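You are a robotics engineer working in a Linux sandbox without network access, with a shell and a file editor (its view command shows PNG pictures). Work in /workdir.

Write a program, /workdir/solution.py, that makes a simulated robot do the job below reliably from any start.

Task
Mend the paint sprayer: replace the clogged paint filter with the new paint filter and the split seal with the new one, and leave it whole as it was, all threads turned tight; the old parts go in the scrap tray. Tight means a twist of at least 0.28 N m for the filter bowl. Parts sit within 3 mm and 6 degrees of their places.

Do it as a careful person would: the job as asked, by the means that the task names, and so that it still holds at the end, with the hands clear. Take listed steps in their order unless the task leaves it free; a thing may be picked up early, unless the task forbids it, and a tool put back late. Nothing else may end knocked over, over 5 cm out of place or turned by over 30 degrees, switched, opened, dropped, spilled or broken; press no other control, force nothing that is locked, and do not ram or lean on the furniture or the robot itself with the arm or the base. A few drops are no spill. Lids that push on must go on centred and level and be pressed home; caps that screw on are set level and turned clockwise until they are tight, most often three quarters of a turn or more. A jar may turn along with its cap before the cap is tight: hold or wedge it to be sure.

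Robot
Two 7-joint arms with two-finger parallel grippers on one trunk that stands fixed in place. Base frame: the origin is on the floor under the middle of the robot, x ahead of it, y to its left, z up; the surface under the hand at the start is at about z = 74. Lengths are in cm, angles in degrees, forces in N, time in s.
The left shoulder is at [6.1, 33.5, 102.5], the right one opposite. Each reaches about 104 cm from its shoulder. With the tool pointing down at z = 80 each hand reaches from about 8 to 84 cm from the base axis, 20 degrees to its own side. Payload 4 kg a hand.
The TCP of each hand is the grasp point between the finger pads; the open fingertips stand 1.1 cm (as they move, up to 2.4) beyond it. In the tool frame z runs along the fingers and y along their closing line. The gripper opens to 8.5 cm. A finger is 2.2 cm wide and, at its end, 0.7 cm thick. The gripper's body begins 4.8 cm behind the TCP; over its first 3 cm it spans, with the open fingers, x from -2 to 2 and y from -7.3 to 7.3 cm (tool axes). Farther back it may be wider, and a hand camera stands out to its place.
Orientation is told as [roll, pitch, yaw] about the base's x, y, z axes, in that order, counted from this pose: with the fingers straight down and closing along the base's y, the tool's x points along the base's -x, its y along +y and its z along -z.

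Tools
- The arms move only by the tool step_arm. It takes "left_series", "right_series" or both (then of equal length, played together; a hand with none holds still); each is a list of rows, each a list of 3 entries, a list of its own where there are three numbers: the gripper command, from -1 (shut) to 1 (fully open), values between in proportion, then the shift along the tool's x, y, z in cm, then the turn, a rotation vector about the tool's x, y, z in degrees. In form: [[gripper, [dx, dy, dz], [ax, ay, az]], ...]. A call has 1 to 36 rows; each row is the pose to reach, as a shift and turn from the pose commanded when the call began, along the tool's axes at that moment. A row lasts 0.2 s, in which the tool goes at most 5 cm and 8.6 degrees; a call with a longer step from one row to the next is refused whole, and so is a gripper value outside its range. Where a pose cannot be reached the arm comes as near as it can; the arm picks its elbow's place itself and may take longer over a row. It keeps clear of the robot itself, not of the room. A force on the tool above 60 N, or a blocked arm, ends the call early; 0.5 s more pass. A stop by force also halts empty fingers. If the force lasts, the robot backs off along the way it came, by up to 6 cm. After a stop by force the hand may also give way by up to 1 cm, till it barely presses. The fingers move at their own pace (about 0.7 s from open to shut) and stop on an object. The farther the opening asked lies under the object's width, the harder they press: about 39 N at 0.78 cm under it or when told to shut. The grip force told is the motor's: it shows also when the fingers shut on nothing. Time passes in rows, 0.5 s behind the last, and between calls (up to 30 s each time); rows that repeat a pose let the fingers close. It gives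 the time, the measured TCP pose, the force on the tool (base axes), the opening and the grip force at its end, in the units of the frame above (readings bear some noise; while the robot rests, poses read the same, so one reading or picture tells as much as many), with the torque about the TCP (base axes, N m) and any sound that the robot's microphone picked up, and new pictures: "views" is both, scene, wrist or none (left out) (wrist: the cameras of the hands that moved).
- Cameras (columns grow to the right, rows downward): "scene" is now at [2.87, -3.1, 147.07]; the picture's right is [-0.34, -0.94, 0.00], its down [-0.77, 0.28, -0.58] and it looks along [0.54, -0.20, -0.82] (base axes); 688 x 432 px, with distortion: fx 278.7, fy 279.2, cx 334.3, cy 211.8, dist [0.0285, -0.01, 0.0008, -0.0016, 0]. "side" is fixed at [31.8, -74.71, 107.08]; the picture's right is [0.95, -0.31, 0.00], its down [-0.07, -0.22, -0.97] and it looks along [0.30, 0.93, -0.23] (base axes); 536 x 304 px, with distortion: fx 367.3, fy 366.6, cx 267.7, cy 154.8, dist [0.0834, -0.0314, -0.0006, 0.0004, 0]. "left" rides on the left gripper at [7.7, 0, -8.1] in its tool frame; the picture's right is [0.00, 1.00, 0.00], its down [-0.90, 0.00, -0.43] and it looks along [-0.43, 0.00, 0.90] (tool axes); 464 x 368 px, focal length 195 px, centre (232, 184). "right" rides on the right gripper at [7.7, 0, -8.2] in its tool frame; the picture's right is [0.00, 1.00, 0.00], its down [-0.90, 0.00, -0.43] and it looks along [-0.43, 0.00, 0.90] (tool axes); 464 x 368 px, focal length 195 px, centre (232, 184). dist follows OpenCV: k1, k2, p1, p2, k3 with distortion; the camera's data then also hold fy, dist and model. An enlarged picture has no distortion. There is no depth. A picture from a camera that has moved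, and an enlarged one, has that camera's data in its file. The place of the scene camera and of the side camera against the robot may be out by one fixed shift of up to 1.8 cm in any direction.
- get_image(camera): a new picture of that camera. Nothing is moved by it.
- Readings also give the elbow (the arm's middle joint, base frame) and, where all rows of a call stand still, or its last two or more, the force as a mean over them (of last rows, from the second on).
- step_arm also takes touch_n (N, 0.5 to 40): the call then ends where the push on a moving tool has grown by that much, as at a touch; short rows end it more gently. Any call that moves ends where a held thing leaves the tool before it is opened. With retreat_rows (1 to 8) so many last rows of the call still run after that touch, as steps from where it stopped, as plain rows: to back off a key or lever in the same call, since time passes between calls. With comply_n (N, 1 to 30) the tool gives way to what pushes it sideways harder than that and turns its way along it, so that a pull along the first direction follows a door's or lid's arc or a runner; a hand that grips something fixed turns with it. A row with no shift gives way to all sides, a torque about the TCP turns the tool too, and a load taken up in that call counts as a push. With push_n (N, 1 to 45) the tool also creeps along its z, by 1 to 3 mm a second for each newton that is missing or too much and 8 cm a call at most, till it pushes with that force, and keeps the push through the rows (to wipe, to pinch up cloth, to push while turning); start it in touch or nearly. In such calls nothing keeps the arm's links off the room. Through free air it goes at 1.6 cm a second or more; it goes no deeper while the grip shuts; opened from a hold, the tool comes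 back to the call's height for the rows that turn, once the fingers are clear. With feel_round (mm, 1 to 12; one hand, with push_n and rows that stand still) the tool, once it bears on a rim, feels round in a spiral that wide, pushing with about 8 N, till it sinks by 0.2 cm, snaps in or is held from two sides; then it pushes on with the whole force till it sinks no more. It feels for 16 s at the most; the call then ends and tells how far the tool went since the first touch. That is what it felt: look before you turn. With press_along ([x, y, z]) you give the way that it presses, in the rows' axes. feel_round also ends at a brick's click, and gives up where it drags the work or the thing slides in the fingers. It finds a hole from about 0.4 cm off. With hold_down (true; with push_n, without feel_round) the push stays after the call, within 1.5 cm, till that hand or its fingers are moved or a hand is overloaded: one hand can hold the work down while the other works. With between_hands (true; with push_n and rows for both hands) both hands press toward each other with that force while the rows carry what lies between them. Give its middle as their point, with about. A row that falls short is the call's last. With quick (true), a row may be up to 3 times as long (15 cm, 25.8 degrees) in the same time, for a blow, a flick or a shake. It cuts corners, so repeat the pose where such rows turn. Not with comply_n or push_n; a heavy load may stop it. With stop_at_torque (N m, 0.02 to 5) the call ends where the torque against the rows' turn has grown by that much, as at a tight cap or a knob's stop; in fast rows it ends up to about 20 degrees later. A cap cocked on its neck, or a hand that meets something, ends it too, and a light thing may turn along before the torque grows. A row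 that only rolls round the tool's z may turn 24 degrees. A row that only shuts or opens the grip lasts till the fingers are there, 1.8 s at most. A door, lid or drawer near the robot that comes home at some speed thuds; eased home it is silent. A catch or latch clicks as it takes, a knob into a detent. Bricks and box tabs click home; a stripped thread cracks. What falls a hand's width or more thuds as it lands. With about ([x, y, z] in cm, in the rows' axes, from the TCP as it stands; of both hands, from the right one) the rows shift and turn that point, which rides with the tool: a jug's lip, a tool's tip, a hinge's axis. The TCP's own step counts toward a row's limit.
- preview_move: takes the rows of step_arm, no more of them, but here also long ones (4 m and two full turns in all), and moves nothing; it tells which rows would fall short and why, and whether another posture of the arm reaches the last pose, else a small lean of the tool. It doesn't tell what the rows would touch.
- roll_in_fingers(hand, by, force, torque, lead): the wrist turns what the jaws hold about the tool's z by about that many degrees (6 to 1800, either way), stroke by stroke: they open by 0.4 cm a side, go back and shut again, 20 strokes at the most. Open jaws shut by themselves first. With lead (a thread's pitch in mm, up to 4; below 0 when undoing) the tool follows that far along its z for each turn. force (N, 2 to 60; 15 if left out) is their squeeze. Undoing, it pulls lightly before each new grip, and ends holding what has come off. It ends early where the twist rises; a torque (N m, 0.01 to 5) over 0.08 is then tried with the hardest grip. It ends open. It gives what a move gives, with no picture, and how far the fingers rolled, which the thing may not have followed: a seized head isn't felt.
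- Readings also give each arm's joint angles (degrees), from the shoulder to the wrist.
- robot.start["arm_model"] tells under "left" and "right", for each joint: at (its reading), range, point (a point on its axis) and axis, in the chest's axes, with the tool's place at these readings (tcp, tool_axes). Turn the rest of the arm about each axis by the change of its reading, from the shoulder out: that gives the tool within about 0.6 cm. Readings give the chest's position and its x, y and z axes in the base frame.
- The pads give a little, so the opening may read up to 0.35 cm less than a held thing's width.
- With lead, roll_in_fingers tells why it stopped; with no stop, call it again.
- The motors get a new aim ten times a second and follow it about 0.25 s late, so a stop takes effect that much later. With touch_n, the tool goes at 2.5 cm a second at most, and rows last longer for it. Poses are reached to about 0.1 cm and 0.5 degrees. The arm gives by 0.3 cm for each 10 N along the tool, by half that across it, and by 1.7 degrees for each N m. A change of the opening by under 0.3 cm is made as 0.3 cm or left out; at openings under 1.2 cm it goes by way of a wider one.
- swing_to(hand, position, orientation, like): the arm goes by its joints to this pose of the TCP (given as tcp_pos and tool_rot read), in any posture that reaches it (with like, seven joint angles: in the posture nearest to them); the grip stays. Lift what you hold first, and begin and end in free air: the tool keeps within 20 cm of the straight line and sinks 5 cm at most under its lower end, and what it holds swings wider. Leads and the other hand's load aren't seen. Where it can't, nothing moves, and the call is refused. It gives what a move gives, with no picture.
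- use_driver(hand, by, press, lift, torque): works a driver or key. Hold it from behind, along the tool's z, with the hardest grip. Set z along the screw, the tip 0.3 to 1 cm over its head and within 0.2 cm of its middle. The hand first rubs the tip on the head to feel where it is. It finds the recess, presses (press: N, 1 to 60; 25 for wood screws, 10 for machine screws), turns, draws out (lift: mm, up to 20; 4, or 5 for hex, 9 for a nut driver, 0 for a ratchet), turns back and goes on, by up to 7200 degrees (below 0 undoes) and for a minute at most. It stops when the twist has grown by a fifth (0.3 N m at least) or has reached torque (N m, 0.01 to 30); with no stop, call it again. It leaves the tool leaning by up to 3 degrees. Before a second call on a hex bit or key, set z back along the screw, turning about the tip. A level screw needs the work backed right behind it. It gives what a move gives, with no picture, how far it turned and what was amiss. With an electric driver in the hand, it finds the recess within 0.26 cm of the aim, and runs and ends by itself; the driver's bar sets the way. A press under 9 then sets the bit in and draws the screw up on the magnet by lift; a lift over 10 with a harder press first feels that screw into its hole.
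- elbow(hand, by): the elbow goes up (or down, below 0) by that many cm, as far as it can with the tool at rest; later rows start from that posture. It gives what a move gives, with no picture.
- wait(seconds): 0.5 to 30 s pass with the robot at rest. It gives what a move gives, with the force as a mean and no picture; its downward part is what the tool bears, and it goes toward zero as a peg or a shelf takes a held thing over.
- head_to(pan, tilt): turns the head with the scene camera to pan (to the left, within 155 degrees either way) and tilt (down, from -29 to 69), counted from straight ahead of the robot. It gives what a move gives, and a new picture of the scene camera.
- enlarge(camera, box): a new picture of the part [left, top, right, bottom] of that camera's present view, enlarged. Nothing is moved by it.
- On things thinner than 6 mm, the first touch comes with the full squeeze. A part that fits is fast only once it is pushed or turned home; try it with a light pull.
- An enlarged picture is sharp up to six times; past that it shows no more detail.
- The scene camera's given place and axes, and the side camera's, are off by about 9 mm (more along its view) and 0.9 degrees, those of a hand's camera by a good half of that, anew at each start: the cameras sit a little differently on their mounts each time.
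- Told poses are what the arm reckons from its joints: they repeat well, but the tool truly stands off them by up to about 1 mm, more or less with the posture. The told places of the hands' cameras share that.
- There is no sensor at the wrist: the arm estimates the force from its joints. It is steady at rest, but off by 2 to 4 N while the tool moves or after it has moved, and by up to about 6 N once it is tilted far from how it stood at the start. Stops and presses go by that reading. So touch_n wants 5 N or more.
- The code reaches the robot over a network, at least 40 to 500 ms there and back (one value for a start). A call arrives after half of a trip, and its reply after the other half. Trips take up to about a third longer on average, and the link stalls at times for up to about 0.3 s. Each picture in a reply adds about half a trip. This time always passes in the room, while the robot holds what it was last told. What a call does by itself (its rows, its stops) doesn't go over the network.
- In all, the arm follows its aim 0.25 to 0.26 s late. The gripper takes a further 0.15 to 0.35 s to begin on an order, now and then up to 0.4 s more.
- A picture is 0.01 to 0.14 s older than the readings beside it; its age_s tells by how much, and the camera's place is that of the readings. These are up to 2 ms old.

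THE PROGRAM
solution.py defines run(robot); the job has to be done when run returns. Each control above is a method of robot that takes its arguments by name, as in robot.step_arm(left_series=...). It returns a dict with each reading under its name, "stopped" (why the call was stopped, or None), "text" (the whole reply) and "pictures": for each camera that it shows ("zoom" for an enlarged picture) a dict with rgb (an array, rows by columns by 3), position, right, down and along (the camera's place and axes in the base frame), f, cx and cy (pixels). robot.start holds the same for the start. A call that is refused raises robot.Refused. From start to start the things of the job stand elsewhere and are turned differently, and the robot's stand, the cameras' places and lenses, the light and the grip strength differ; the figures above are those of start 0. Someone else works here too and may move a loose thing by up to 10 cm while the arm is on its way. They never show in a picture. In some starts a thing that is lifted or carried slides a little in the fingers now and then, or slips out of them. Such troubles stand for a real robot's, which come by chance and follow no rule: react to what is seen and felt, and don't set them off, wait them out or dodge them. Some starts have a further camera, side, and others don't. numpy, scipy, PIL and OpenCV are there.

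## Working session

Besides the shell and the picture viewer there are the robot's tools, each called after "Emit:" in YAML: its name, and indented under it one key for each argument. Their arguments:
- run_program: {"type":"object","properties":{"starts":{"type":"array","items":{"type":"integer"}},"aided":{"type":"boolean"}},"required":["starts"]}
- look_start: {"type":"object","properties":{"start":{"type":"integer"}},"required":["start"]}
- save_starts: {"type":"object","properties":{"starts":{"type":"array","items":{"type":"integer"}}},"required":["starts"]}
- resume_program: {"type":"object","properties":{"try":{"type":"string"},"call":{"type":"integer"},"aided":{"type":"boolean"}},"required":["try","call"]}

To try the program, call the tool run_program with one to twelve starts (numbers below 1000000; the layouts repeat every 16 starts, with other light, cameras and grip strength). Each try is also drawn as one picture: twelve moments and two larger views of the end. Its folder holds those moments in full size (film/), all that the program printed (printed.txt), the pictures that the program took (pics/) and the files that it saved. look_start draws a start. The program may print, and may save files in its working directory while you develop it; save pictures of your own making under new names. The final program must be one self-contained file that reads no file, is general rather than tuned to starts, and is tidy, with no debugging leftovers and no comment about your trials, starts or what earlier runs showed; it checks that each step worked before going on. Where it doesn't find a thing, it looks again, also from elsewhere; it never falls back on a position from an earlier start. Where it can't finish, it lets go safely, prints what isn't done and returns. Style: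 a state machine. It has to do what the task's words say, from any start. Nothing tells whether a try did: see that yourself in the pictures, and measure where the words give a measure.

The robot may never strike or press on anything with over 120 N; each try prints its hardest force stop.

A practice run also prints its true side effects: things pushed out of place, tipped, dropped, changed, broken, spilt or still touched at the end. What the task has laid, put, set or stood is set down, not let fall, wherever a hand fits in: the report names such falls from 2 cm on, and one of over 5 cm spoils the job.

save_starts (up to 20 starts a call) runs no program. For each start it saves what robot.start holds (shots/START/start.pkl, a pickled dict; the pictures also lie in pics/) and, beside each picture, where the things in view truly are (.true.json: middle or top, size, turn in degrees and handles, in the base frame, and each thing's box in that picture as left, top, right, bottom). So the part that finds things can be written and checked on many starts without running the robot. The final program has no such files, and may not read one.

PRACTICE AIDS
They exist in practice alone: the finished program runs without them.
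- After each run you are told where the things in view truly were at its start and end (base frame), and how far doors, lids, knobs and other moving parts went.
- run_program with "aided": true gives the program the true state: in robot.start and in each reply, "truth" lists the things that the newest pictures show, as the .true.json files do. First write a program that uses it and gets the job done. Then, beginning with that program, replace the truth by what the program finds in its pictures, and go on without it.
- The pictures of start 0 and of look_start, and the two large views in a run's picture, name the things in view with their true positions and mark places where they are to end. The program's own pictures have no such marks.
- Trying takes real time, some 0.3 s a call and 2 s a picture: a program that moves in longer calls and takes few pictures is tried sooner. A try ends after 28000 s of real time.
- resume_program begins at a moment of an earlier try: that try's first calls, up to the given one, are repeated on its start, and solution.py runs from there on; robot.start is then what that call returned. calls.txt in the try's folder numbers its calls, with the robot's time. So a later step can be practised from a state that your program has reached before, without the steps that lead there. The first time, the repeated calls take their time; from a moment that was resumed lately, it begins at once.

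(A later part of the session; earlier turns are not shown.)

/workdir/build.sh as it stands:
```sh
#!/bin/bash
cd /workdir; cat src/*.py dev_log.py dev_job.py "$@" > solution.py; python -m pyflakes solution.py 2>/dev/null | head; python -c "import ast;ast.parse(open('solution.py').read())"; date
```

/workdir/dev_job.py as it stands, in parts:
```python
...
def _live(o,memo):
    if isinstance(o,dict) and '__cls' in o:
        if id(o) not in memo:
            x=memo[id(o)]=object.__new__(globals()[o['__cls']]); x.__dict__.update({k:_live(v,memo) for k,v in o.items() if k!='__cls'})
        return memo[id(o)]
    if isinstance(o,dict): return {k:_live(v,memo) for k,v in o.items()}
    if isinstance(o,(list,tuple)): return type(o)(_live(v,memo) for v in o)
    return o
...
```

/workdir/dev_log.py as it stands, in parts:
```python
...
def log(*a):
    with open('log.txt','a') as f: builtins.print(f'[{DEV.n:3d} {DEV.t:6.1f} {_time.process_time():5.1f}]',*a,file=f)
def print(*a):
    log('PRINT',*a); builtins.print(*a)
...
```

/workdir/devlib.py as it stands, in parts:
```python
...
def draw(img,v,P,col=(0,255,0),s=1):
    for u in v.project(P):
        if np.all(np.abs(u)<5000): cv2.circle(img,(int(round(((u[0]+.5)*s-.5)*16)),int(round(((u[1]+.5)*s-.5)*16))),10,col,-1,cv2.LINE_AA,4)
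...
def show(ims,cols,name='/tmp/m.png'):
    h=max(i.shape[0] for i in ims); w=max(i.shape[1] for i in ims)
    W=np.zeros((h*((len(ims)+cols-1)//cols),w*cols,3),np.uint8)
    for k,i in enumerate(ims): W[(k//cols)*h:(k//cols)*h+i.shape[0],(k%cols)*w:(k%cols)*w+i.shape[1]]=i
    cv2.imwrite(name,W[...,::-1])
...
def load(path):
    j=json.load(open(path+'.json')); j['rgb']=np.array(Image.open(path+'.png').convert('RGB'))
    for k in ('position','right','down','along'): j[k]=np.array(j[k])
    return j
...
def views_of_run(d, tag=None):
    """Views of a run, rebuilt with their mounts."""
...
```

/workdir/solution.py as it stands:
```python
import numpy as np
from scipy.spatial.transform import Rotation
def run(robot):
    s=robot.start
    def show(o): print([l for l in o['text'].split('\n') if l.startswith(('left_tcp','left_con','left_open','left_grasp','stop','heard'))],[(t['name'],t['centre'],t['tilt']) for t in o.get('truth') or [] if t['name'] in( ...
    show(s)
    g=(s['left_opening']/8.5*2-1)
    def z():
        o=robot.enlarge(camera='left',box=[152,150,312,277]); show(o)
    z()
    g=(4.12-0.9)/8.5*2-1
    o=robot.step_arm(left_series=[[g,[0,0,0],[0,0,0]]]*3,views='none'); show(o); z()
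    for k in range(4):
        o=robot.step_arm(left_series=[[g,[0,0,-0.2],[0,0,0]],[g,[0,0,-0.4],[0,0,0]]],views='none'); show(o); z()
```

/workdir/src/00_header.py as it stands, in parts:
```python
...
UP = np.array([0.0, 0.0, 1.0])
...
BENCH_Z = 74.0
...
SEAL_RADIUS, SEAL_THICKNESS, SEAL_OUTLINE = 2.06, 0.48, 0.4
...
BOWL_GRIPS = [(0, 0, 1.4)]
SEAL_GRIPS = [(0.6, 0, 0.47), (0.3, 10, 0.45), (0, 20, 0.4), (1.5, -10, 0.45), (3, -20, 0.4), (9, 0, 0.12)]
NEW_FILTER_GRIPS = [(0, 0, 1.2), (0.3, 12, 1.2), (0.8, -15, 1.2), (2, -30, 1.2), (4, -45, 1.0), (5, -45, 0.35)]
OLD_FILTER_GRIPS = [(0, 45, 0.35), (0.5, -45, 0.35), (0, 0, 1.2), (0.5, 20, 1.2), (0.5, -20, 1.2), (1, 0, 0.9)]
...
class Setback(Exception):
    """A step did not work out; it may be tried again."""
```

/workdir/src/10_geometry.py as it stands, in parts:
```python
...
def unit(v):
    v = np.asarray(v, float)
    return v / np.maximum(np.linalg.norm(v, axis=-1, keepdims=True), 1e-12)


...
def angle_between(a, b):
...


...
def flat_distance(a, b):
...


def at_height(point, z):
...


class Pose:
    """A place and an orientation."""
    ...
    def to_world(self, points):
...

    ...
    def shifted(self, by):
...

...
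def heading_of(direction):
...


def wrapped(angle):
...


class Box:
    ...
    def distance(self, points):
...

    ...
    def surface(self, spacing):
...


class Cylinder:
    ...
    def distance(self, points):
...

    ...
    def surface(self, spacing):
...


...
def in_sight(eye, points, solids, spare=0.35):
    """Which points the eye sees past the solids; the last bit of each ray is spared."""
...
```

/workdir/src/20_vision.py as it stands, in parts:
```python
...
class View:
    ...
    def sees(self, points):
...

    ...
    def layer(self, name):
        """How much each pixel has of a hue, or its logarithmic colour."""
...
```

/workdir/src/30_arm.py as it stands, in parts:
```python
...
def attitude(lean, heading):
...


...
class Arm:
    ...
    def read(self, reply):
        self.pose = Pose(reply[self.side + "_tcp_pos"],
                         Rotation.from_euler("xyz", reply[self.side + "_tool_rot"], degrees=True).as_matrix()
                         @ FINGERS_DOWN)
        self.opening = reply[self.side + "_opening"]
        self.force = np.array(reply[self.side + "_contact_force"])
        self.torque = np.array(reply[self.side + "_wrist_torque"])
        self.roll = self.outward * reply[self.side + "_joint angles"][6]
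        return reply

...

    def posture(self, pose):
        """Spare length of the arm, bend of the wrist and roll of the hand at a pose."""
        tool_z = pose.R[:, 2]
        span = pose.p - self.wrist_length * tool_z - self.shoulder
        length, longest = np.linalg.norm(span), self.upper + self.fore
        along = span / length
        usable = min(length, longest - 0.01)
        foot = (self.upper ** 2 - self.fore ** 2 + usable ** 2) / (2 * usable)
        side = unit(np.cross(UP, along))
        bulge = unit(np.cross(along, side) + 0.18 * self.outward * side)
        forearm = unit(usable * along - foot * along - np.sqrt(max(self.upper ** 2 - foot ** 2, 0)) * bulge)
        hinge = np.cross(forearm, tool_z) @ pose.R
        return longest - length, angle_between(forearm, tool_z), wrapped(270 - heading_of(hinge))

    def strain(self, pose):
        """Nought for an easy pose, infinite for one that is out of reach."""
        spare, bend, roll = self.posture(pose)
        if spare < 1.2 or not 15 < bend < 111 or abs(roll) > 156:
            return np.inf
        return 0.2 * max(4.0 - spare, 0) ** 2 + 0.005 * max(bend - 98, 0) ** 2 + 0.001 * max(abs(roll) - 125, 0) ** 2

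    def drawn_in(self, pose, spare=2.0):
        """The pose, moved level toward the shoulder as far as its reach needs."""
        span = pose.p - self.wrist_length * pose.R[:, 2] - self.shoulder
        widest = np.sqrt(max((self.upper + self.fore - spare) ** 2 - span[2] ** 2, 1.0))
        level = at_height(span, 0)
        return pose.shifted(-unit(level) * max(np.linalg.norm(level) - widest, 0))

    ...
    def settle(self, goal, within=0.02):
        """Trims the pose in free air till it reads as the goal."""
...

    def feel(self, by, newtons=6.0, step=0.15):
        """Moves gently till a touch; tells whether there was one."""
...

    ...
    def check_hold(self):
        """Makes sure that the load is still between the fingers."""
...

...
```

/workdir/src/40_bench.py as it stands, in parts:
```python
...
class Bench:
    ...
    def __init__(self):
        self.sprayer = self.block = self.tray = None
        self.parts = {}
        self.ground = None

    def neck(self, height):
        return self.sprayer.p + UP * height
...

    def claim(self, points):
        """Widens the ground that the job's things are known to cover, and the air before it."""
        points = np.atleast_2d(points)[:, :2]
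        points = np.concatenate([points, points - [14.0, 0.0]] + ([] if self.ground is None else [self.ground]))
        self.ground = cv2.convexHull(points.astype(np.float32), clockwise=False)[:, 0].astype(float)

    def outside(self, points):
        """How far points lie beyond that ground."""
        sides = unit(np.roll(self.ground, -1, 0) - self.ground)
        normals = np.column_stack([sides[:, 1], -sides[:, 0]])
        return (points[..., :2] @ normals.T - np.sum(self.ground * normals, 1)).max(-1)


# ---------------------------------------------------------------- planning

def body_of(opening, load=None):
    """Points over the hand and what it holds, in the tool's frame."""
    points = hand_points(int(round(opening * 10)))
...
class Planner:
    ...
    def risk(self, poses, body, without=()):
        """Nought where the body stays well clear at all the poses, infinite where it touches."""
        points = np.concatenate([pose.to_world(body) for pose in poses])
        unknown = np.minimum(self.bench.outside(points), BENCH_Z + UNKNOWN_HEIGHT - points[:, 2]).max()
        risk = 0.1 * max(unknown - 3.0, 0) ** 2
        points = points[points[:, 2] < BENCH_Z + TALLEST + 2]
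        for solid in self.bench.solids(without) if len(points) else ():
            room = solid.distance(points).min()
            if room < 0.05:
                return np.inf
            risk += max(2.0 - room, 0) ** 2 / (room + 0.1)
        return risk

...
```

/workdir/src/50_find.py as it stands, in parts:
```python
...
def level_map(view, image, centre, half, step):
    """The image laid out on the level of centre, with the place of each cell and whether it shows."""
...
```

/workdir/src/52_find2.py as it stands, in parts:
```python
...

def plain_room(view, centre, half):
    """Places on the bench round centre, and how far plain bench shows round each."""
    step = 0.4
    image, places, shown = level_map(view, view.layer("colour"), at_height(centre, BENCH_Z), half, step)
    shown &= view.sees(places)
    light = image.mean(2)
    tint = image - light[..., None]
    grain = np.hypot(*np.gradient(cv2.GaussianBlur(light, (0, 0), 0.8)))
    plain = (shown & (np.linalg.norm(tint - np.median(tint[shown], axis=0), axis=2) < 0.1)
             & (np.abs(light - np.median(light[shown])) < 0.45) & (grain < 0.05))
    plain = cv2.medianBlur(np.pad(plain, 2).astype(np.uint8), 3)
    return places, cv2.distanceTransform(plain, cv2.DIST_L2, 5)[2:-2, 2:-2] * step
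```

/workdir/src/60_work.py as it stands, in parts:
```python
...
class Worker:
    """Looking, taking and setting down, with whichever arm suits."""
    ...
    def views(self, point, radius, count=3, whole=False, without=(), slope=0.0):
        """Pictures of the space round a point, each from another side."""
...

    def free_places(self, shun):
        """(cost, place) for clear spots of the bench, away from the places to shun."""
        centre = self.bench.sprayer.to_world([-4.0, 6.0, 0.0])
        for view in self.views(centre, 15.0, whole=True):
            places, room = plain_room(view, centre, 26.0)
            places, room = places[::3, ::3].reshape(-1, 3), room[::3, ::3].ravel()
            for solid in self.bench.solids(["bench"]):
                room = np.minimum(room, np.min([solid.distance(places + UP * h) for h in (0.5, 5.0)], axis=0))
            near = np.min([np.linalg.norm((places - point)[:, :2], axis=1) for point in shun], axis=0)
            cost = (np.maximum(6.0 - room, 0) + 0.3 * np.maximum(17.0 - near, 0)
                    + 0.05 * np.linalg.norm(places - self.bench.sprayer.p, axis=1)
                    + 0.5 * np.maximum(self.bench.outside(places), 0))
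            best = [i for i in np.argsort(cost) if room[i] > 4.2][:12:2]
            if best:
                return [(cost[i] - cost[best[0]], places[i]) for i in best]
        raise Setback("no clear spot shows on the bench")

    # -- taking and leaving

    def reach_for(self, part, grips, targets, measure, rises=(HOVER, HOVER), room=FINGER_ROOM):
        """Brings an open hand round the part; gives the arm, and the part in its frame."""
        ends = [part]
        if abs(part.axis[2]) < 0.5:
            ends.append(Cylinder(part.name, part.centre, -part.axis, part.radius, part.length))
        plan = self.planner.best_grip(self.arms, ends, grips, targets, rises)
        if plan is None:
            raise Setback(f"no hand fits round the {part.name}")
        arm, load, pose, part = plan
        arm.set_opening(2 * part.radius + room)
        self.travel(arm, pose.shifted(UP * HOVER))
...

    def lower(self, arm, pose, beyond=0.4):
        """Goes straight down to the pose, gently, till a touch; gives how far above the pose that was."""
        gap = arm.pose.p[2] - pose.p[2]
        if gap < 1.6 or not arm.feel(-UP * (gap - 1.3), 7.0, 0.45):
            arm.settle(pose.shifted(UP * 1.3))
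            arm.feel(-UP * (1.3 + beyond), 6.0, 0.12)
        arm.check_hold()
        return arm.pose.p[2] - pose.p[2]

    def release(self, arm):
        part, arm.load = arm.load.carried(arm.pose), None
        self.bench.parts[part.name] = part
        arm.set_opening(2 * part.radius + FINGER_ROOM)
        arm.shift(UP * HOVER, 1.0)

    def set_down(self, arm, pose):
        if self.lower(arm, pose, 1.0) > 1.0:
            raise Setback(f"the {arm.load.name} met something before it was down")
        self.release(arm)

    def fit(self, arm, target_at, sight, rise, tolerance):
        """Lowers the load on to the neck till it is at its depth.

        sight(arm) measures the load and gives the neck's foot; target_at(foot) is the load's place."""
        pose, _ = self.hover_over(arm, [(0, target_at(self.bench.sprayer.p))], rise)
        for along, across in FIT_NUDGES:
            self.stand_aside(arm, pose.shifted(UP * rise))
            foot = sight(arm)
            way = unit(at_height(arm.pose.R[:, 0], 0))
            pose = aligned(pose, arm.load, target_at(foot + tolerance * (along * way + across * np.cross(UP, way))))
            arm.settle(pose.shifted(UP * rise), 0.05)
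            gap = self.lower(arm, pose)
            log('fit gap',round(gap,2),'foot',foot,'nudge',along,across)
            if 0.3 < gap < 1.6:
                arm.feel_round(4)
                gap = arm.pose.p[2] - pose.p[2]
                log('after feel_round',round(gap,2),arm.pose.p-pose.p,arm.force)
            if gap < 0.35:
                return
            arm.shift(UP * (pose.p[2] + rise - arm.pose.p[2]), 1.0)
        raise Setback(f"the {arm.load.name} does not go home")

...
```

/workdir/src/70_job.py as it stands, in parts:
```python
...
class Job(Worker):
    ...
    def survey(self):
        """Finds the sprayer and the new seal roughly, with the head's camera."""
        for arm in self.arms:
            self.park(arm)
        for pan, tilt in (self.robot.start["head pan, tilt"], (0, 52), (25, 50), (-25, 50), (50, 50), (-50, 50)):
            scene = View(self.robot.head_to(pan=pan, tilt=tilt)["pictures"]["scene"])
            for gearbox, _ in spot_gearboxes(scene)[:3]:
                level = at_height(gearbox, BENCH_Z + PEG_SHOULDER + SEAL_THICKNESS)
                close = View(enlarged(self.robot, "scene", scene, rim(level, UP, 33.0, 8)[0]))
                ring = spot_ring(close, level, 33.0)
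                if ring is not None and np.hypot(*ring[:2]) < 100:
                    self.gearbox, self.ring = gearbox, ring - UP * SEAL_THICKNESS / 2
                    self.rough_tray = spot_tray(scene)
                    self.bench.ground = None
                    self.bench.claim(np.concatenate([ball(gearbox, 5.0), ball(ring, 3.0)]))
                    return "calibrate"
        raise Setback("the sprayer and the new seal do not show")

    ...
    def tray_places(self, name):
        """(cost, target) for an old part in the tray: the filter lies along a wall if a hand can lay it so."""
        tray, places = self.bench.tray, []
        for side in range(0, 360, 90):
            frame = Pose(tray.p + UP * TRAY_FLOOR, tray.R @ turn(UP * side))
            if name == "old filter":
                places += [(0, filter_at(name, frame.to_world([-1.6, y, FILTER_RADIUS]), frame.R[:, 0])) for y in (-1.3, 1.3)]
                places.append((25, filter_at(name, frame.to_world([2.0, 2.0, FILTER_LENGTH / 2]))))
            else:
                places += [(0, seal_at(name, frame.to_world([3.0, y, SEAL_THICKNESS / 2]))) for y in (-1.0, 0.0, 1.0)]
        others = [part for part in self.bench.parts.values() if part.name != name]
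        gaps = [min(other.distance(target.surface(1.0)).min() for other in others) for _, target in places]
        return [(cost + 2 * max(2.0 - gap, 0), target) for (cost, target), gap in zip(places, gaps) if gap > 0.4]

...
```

```bash
cd /workdir; cat > ed.py <<'E'
def sub(f,a,b):
    f='/workdir/'+f; s=open(f).read(); assert s.count(a)==1,(f,a[:60],s.count(a)); open(f,'w').write(s.replace(a,b))
def between(f,a,b,new):
    """replace from the start of a up to (not including) b"""
    f='/workdir/'+f; s=open(f).read(); assert s.count(a)==1,(f,a,s.count(a)); i=s.index(a); j=len(s) if b is None else s.index(b,i+len(a)); open(f,'w').write(s[:i]+new+s[j:])
E
python - <<'E'
from ed import *
between('src/30_arm.py','    def posture(self, pose):','    def drawn_in','''    def posture(self, pose):
        """Spare length of the arm, bend of the wrist, roll of the hand and twist of the forearm at a pose."""
        tool_z = pose.R[:, 2]
        span = pose.p - self.wrist_length * tool_z - self.shoulder
        length, longest = np.linalg.norm(span), self.upper + self.fore
        along = span / length
        usable = min(length, longest - 0.01)
        foot = (self.upper ** 2 - self.fore ** 2 + usable ** 2) / (2 * usable)
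        side = unit(np.cross(UP, along))
        bulge = unit(np.cross(along, side) + 0.18 * self.outward * side)
        forearm = unit(usable * along - foot * along - np.sqrt(max(self.upper ** 2 - foot ** 2, 0)) * bulge)
        hinge = np.cross(forearm, tool_z)
        return (longest - length, angle_between(forearm, tool_z), wrapped(270 - heading_of(hinge @ pose.R)),
                angle_between(hinge, np.cross(bulge, along)))

    def strain(self, pose):
        """Nought for an easy pose, infinite for one that is out of reach."""
        spare, bend, roll, twist = self.posture(pose)
        if spare < 1.2 or not 22 < bend < 111 or abs(roll) > 156 or twist > 115:
            return np.inf
        return (0.2 * max(4.0 - spare, 0) ** 2 + 0.015 * max(9.0 - spare, 0) ** 2
                + 0.005 * max(bend - 98, 38 - bend, 0) ** 2 + 0.001 * max(abs(roll) - 120, 0) ** 2
                + 0.003 * max(twist - 80, 0) ** 2)

''')
sub('src/30_arm.py','''        self.roll = self.outward * reply[self.side + "_joint angles"][6]
''','''        self.joints = reply[self.side + "_joint angles"]
        self.roll = self.outward * self.joints[6]
''')
between('src/00_header.py','SEAL_GRIPS =','NEW_FILTER_GRIPS','''SEAL_GRIPS = [(0, 0, 0.6), (0.6, 12, 0.55), (1, -12, 0.55), (2, 22, 0.5), (2.5, -22, 0.5)]
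''')
sub('src/70_job.py','frame.to_world([3.0, y, SEAL_THICKNESS / 2])','frame.to_world([3.0, y, 0.65])')
between('src/60_work.py','    def lower(self','    def release','''    def lower(self, arm, pose, beyond):
        """Goes straight down to the pose, gently, till a touch; gives how far above the pose that was."""
        gap = arm.pose.p[2] - pose.p[2]
        if gap < 1.6 or not arm.feel(-UP * (gap - 1.3), 7.0, 0.45):
            arm.settle(pose.shifted(UP * 1.3))
            if not arm.feel(-UP * (1.3 + beyond), 6.0, 0.12):
                raise Setback(f"nothing bears the {arm.load.name}")
        arm.check_hold()
        return arm.pose.p[2] - pose.p[2]

''')
sub('src/60_work.py','self.lower(arm, pose, 1.0) > 1.0','self.lower(arm, pose, 1.4) > 1.0')
sub('src/60_work.py','gap = self.lower(arm, pose)','gap = self.lower(arm, pose, 0.9)')
between('src/52_find2.py','def plain_room',None,'''def plain_room(view, centre, half, solids):
    """Places on the bench round centre, and how far plain bench shows round each.

    The bench's colour is taken from beside the solids that stand on it."""
    step = 0.4
    image, places, shown = level_map(view, view.layer("colour"), at_height(centre, BENCH_Z), half, step)
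    shown &= view.sees(places)
    apart = np.min([solid.distance(places) for solid in solids], axis=0)
    sure = shown & (apart > 1.5) & (apart < 6.0)
    sure[sure] = in_sight(view.pose.p, places[sure], solids)
    if sure.sum() < 100:
        return places, np.zeros(shown.shape)
    light = image.mean(2)
    tint = image - light[..., None]
    grain = np.hypot(*np.gradient(cv2.GaussianBlur(light, (0, 0), 0.8)))
    plain = (shown & (np.linalg.norm(tint - np.median(tint[sure], axis=0), axis=2) < 0.1)
             & (np.abs(light - np.median(light[sure]) - 0.05) < 0.4) & (grain < 0.05))
    plain = cv2.medianBlur(np.pad(plain, 2).astype(np.uint8), 3)
    room = cv2.distanceTransform(plain, cv2.DIST_L2, 5)[2:-2, 2:-2] * step
    _, patches = cv2.connectedComponents((room > 0.7).astype(np.uint8))
    return places, room * np.isin(patches, np.flatnonzero(np.bincount(patches[sure]) > 20))

''')
between('src/40_bench.py','    def claim(self','# ---------------------------------------------------------------- planning','''    def claim(self, points):
        """Widens the ground that the job's things are known to cover."""
        self.ground = np.concatenate([self.ground, np.atleast_2d(points)[:, :2]])

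    def outside(self, points, before=0.0):
        """How far points lie beyond that ground, with a strip before it added."""
        corners = np.concatenate([self.ground, self.ground - [before, 0.0]]).astype(np.float32)
        corners = cv2.convexHull(corners, clockwise=False)[:, 0].astype(float)
        sides = unit(np.roll(corners, -1, 0) - corners)
        normals = np.column_stack([sides[:, 1], -sides[:, 0]])
        return (points[..., :2] @ normals.T - np.sum(corners * normals, 1)).max(-1)

    def clear_ground(self):
        self.ground = np.zeros((0, 2))


''')
sub('src/40_bench.py','''        self.ground = None

    def neck''','''        self.clear_ground()

    def neck''')
sub('src/40_bench.py','self.bench.outside(points), BENCH_Z','self.bench.outside(points, 14.0), BENCH_Z')
sub('src/70_job.py','''                    self.bench.ground = None
''','''                    self.bench.clear_ground()
''')
sub('src/70_job.py','''        bench.ground = None
''','''        bench.clear_ground()
''')
between('src/60_work.py','    def free_places','    # -- taking and leaving','''    def free_places(self, shun):
        """(cost, place) for clear spots of the bench, away from its front edge and from the places to shun."""
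        bench, solids = self.bench, self.bench.solids(["bench"])
        found = []
        for x, y in ((-2, 14), (6, -14), (-4, 4), (8, 22)):
            centre = bench.sprayer.to_world([x, y, 0.0])
            for view in self.views(centre, 15.0, 1, whole=True):
                places, room = plain_room(view, centre, 26.0, solids)
                places, room = places[::3, ::3].reshape(-1, 3), room[::3, ::3].ravel()
                for solid in solids:
                    room = np.minimum(room, np.min([solid.distance(places + UP * h) for h in (0.5, 5.0)], axis=0))
                near = np.min([np.linalg.norm((places - point)[:, :2], axis=1) for point in shun], axis=0)
                behind = places[:, 0] - bench.ground[:, 0].min()
                cost = (np.maximum(6.0 - room, 0) + 0.3 * np.maximum(17.0 - near, 0)
                        + 0.05 * np.linalg.norm(places - bench.sprayer.p, axis=1)
                        + 0.15 * np.maximum(bench.outside(places), 0) + 0.25 * np.maximum(9.0 - behind, 0))
                usable = (room > 4.2) & (behind > 0) & (bench.outside(places) < 12.0)
                found += zip(cost[usable], places[usable])
            if sum(cost < 5.0 for cost, _ in found) > 3:
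                break
        chosen = []
        for cost, place in sorted(found, key=lambda entry: entry[0]):
            if len(chosen) < 6 and all(flat_distance(place, other) > 3.0 for _, other in chosen):
                chosen.append((cost, place))
        if not chosen:
            raise Setback("no clear spot shows on the bench")
        return chosen

''')
E
cat > t12.py <<'E'
from devlib import *
exec(open('dev_job.py').read().split("def _snap")[1].split("def _plain")[1].join(["def _plain",""]).split("RESUME=None")[0])
def snap(d,state):
    f=glob.glob(f'{d}/snap_*_{state}.pkl')[0]; j=object.__new__(Job); j.__dict__.update(_live(pickle.load(open(f,'rb')),{})); return j
if __name__=='__main__':
  ims=[]
  for s in range(100,112):
    d=f'runs/023_start{s}'; j=snap(d,'take_off_bowl'); b=j.bench
    b.clear_ground(); b.claim(np.concatenate([x.surface(20.) for x in b.solids(['bench'])]))
    v=[v for v in views_of_run(d) if 'free_places' in v.r['tag']][0]
    j.views=lambda *a,**k:[v]
    t=time.time()
    pl=j.free_places([b.sprayer.p,b.tray.p,b.parts['new seal'].centre,b.parts['new filter'].centre])
    print(s,round(time.time()-t,1),[(round(c,1),(p-b.sprayer.p)[:2].round().tolist()) for c,p in pl])
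    im=v.rgb.copy(); P,room=plain_room(v,b.sprayer.to_world([-2,14,0]),26.,b.solids(['bench']))
    draw(im,v,P[::3,::3][room[::3,::3]>0.5],(0,0,255)); 
    for c,p in pl: draw(im,v,rim(p,UP,2.7,20)[0])
    ims.append(im)
  show(ims,4)
  a=j.arms[1]
  for p,l,h,J in (([57.76,9.19,92.69],[22,-39,0],-150,29.8),([52.88,-.33,81.5],[-17,-42,0],-22,145),([48.36,24.98,89.16],[0,0,0],-165,-6)): print(np.round(a.posture(Pose(p,attitude(l,h)))),J)
E
python t12.py
```

```text
100 0.2 [(np.float64(3.7), [-10.0, 16.0]), (np.float64(4.0), [-11.0, -7.0]), (np.float64(4.0), [-10.0, 20.0]), (np.float64(4.8), [-11.0, 2.0]), (np.float64(5.3), [-12.0, -4.0])]
101 0.2 [(np.float64(1.6), [14.0, 0.0]), (np.float64(2.4), [16.0, -2.0]), (np.float64(2.5), [12.0, -2.0]), (np.float64(3.1), [10.0, 1.0]), (np.float64(3.8), [19.0, -5.0]), (np.float64(4.1), [-10.0, 19.0])]
102 0.2 [(np.float64(0.9), [18.0, 1.0]), (np.float64(1.6), [14.0, -0.0]), (np.float64(1.7), [18.0, -2.0]), (np.float64(2.9), [14.0, -4.0]), (np.float64(3.0), [16.0, 26.0]), (np.float64(3.1), [-8.0, 24.0])]
103 0.2 [(np.float64(0.9), [18.0, 1.0]), (np.float64(1.6), [14.0, 0.0]), (np.float64(1.7), [18.0, -2.0]), (np.float64(2.7), [12.0, -2.0]), (np.float64(2.9), [-9.0, 23.0]), (np.float64(3.0), [10.0, 1.0])]
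104 0.2 [(np.float64(3.2), [-9.0, 23.0]), (np.float64(3.3), [10.0, 1.0]), (np.float64(3.9), [-6.0, 25.0]), (np.float64(4.2), [9.0, 26.0]), (np.float64(4.2), [-10.0, 14.0]), (np.float64(4.3), [-10.0, 19.0])]
105 0.2 [(np.float64(0.9), [18.0, 1.0]), (np.float64(1.6), [14.0, 0.0]), (np.float64(1.9), [16.0, -2.0]), (np.float64(2.8), [12.0, -2.0]), (np.float64(3.4), [20.0, -1.0]), (np.float64(3.5), [10.0, 1.0])]
106 0.2 [(np.float64(2.8), [-8.0, 24.0]), (np.float64(3.3), [-10.0, 22.0]), (np.float64(3.9), [-10.0, 16.0]), (np.float64(4.0), [-11.0, -7.0]), (np.float64(4.5), [9.0, 2.0]), (np.float64(4.9), [-11.0, 25.0])]
107 0.2 [(np.float64(3.1), [16.0, 26.0]), (np.float64(3.4), [15.0, 0.0]), (np.float64(3.4), [13.0, 26.0]), (np.float64(3.5), [12.0, 1.0]), (np.float64(3.6), [-10.0, 22.0]), (np.float64(3.9), [-6.0, 25.0])]
108 0.2 [(np.float64(2.9), [14.0, -4.0]), (np.float64(3.3), [-10.0, 16.0]), (np.float64(3.7), [-10.0, 19.0]), (np.float64(3.9), [-11.0, -7.0]), (np.float64(4.4), [15.0, -0.0]), (np.float64(4.6), [-11.0, 5.0])]
109 0.2 [(np.float64(3.0), [-9.0, 23.0]), (np.float64(3.7), [-6.0, 25.0]), (np.float64(3.9), [-10.0, 16.0]), (np.float64(4.1), [-10.0, 19.0]), (np.float64(4.2), [-11.0, -7.0]), (np.float64(4.2), [9.0, 1.0])]
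110 0.2 [(np.float64(3.4), [-9.0, 23.0]), (np.float64(4.0), [-5.0, 25.0]), (np.float64(4.1), [10.0, 1.0]), (np.float64(4.1), [10.0, 26.0]), (np.float64(4.3), [-10.0, 14.0]), (np.float64(4.7), [-11.0, 18.0])]
111 0.2 [(np.float64(0.9), [18.0, 1.0]), (np.float64(1.6), [14.0, 0.0]), (np.float64(1.7), [18.0, -2.0]), (np.float64(2.8), [12.0, -2.0]), (np.float64(3.3), [10.0, 1.0]), (np.float64(3.6), [20.0, -5.0])]
[  24.   60. -123.   68.] 29.8
[ 37.  37.  25. 140.] 145
[ 27.  51. -38.  12.] -6
```

View /tmp/m.png

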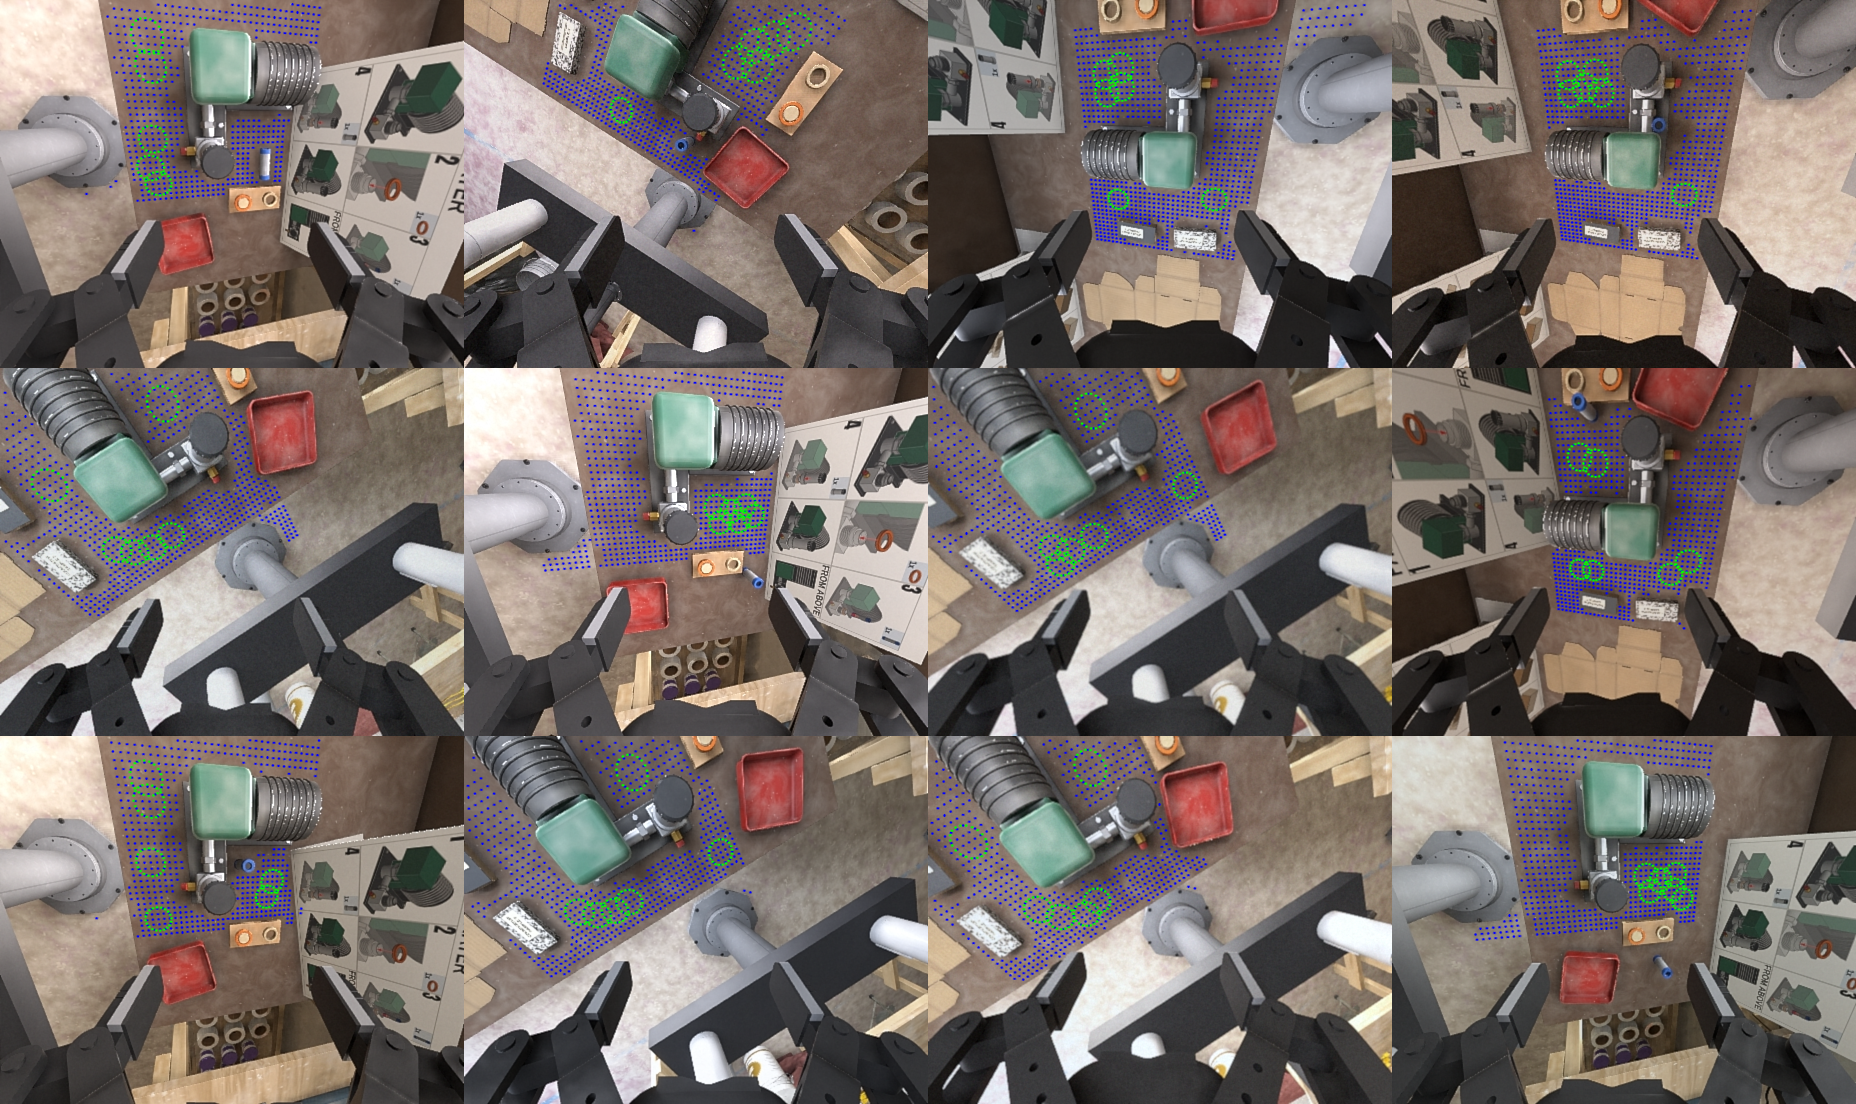

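```bash
cd /workdir; python - <<'E'
from ed import *
sub('dev_job.py','RESUME=None\n','''_go=Worker.travel
def travel(self,arm,goal):
    _go(self,arm,goal); m=arm.posture(arm.pose)
    if arm.joints[5]<15 or abs(m[2]-arm.roll)>35 or abs(arm.joints[4])>110: log('POSTURE',arm.side,arm.pose.p,arm.joints,np.round(m))
Worker.travel=travel
RESUME=None
''')
sub('t12.py','.split("RESUME=None")[0]','.split("_go=Worker")[0]')
E
./build.sh
```

```text
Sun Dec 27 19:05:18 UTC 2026
```

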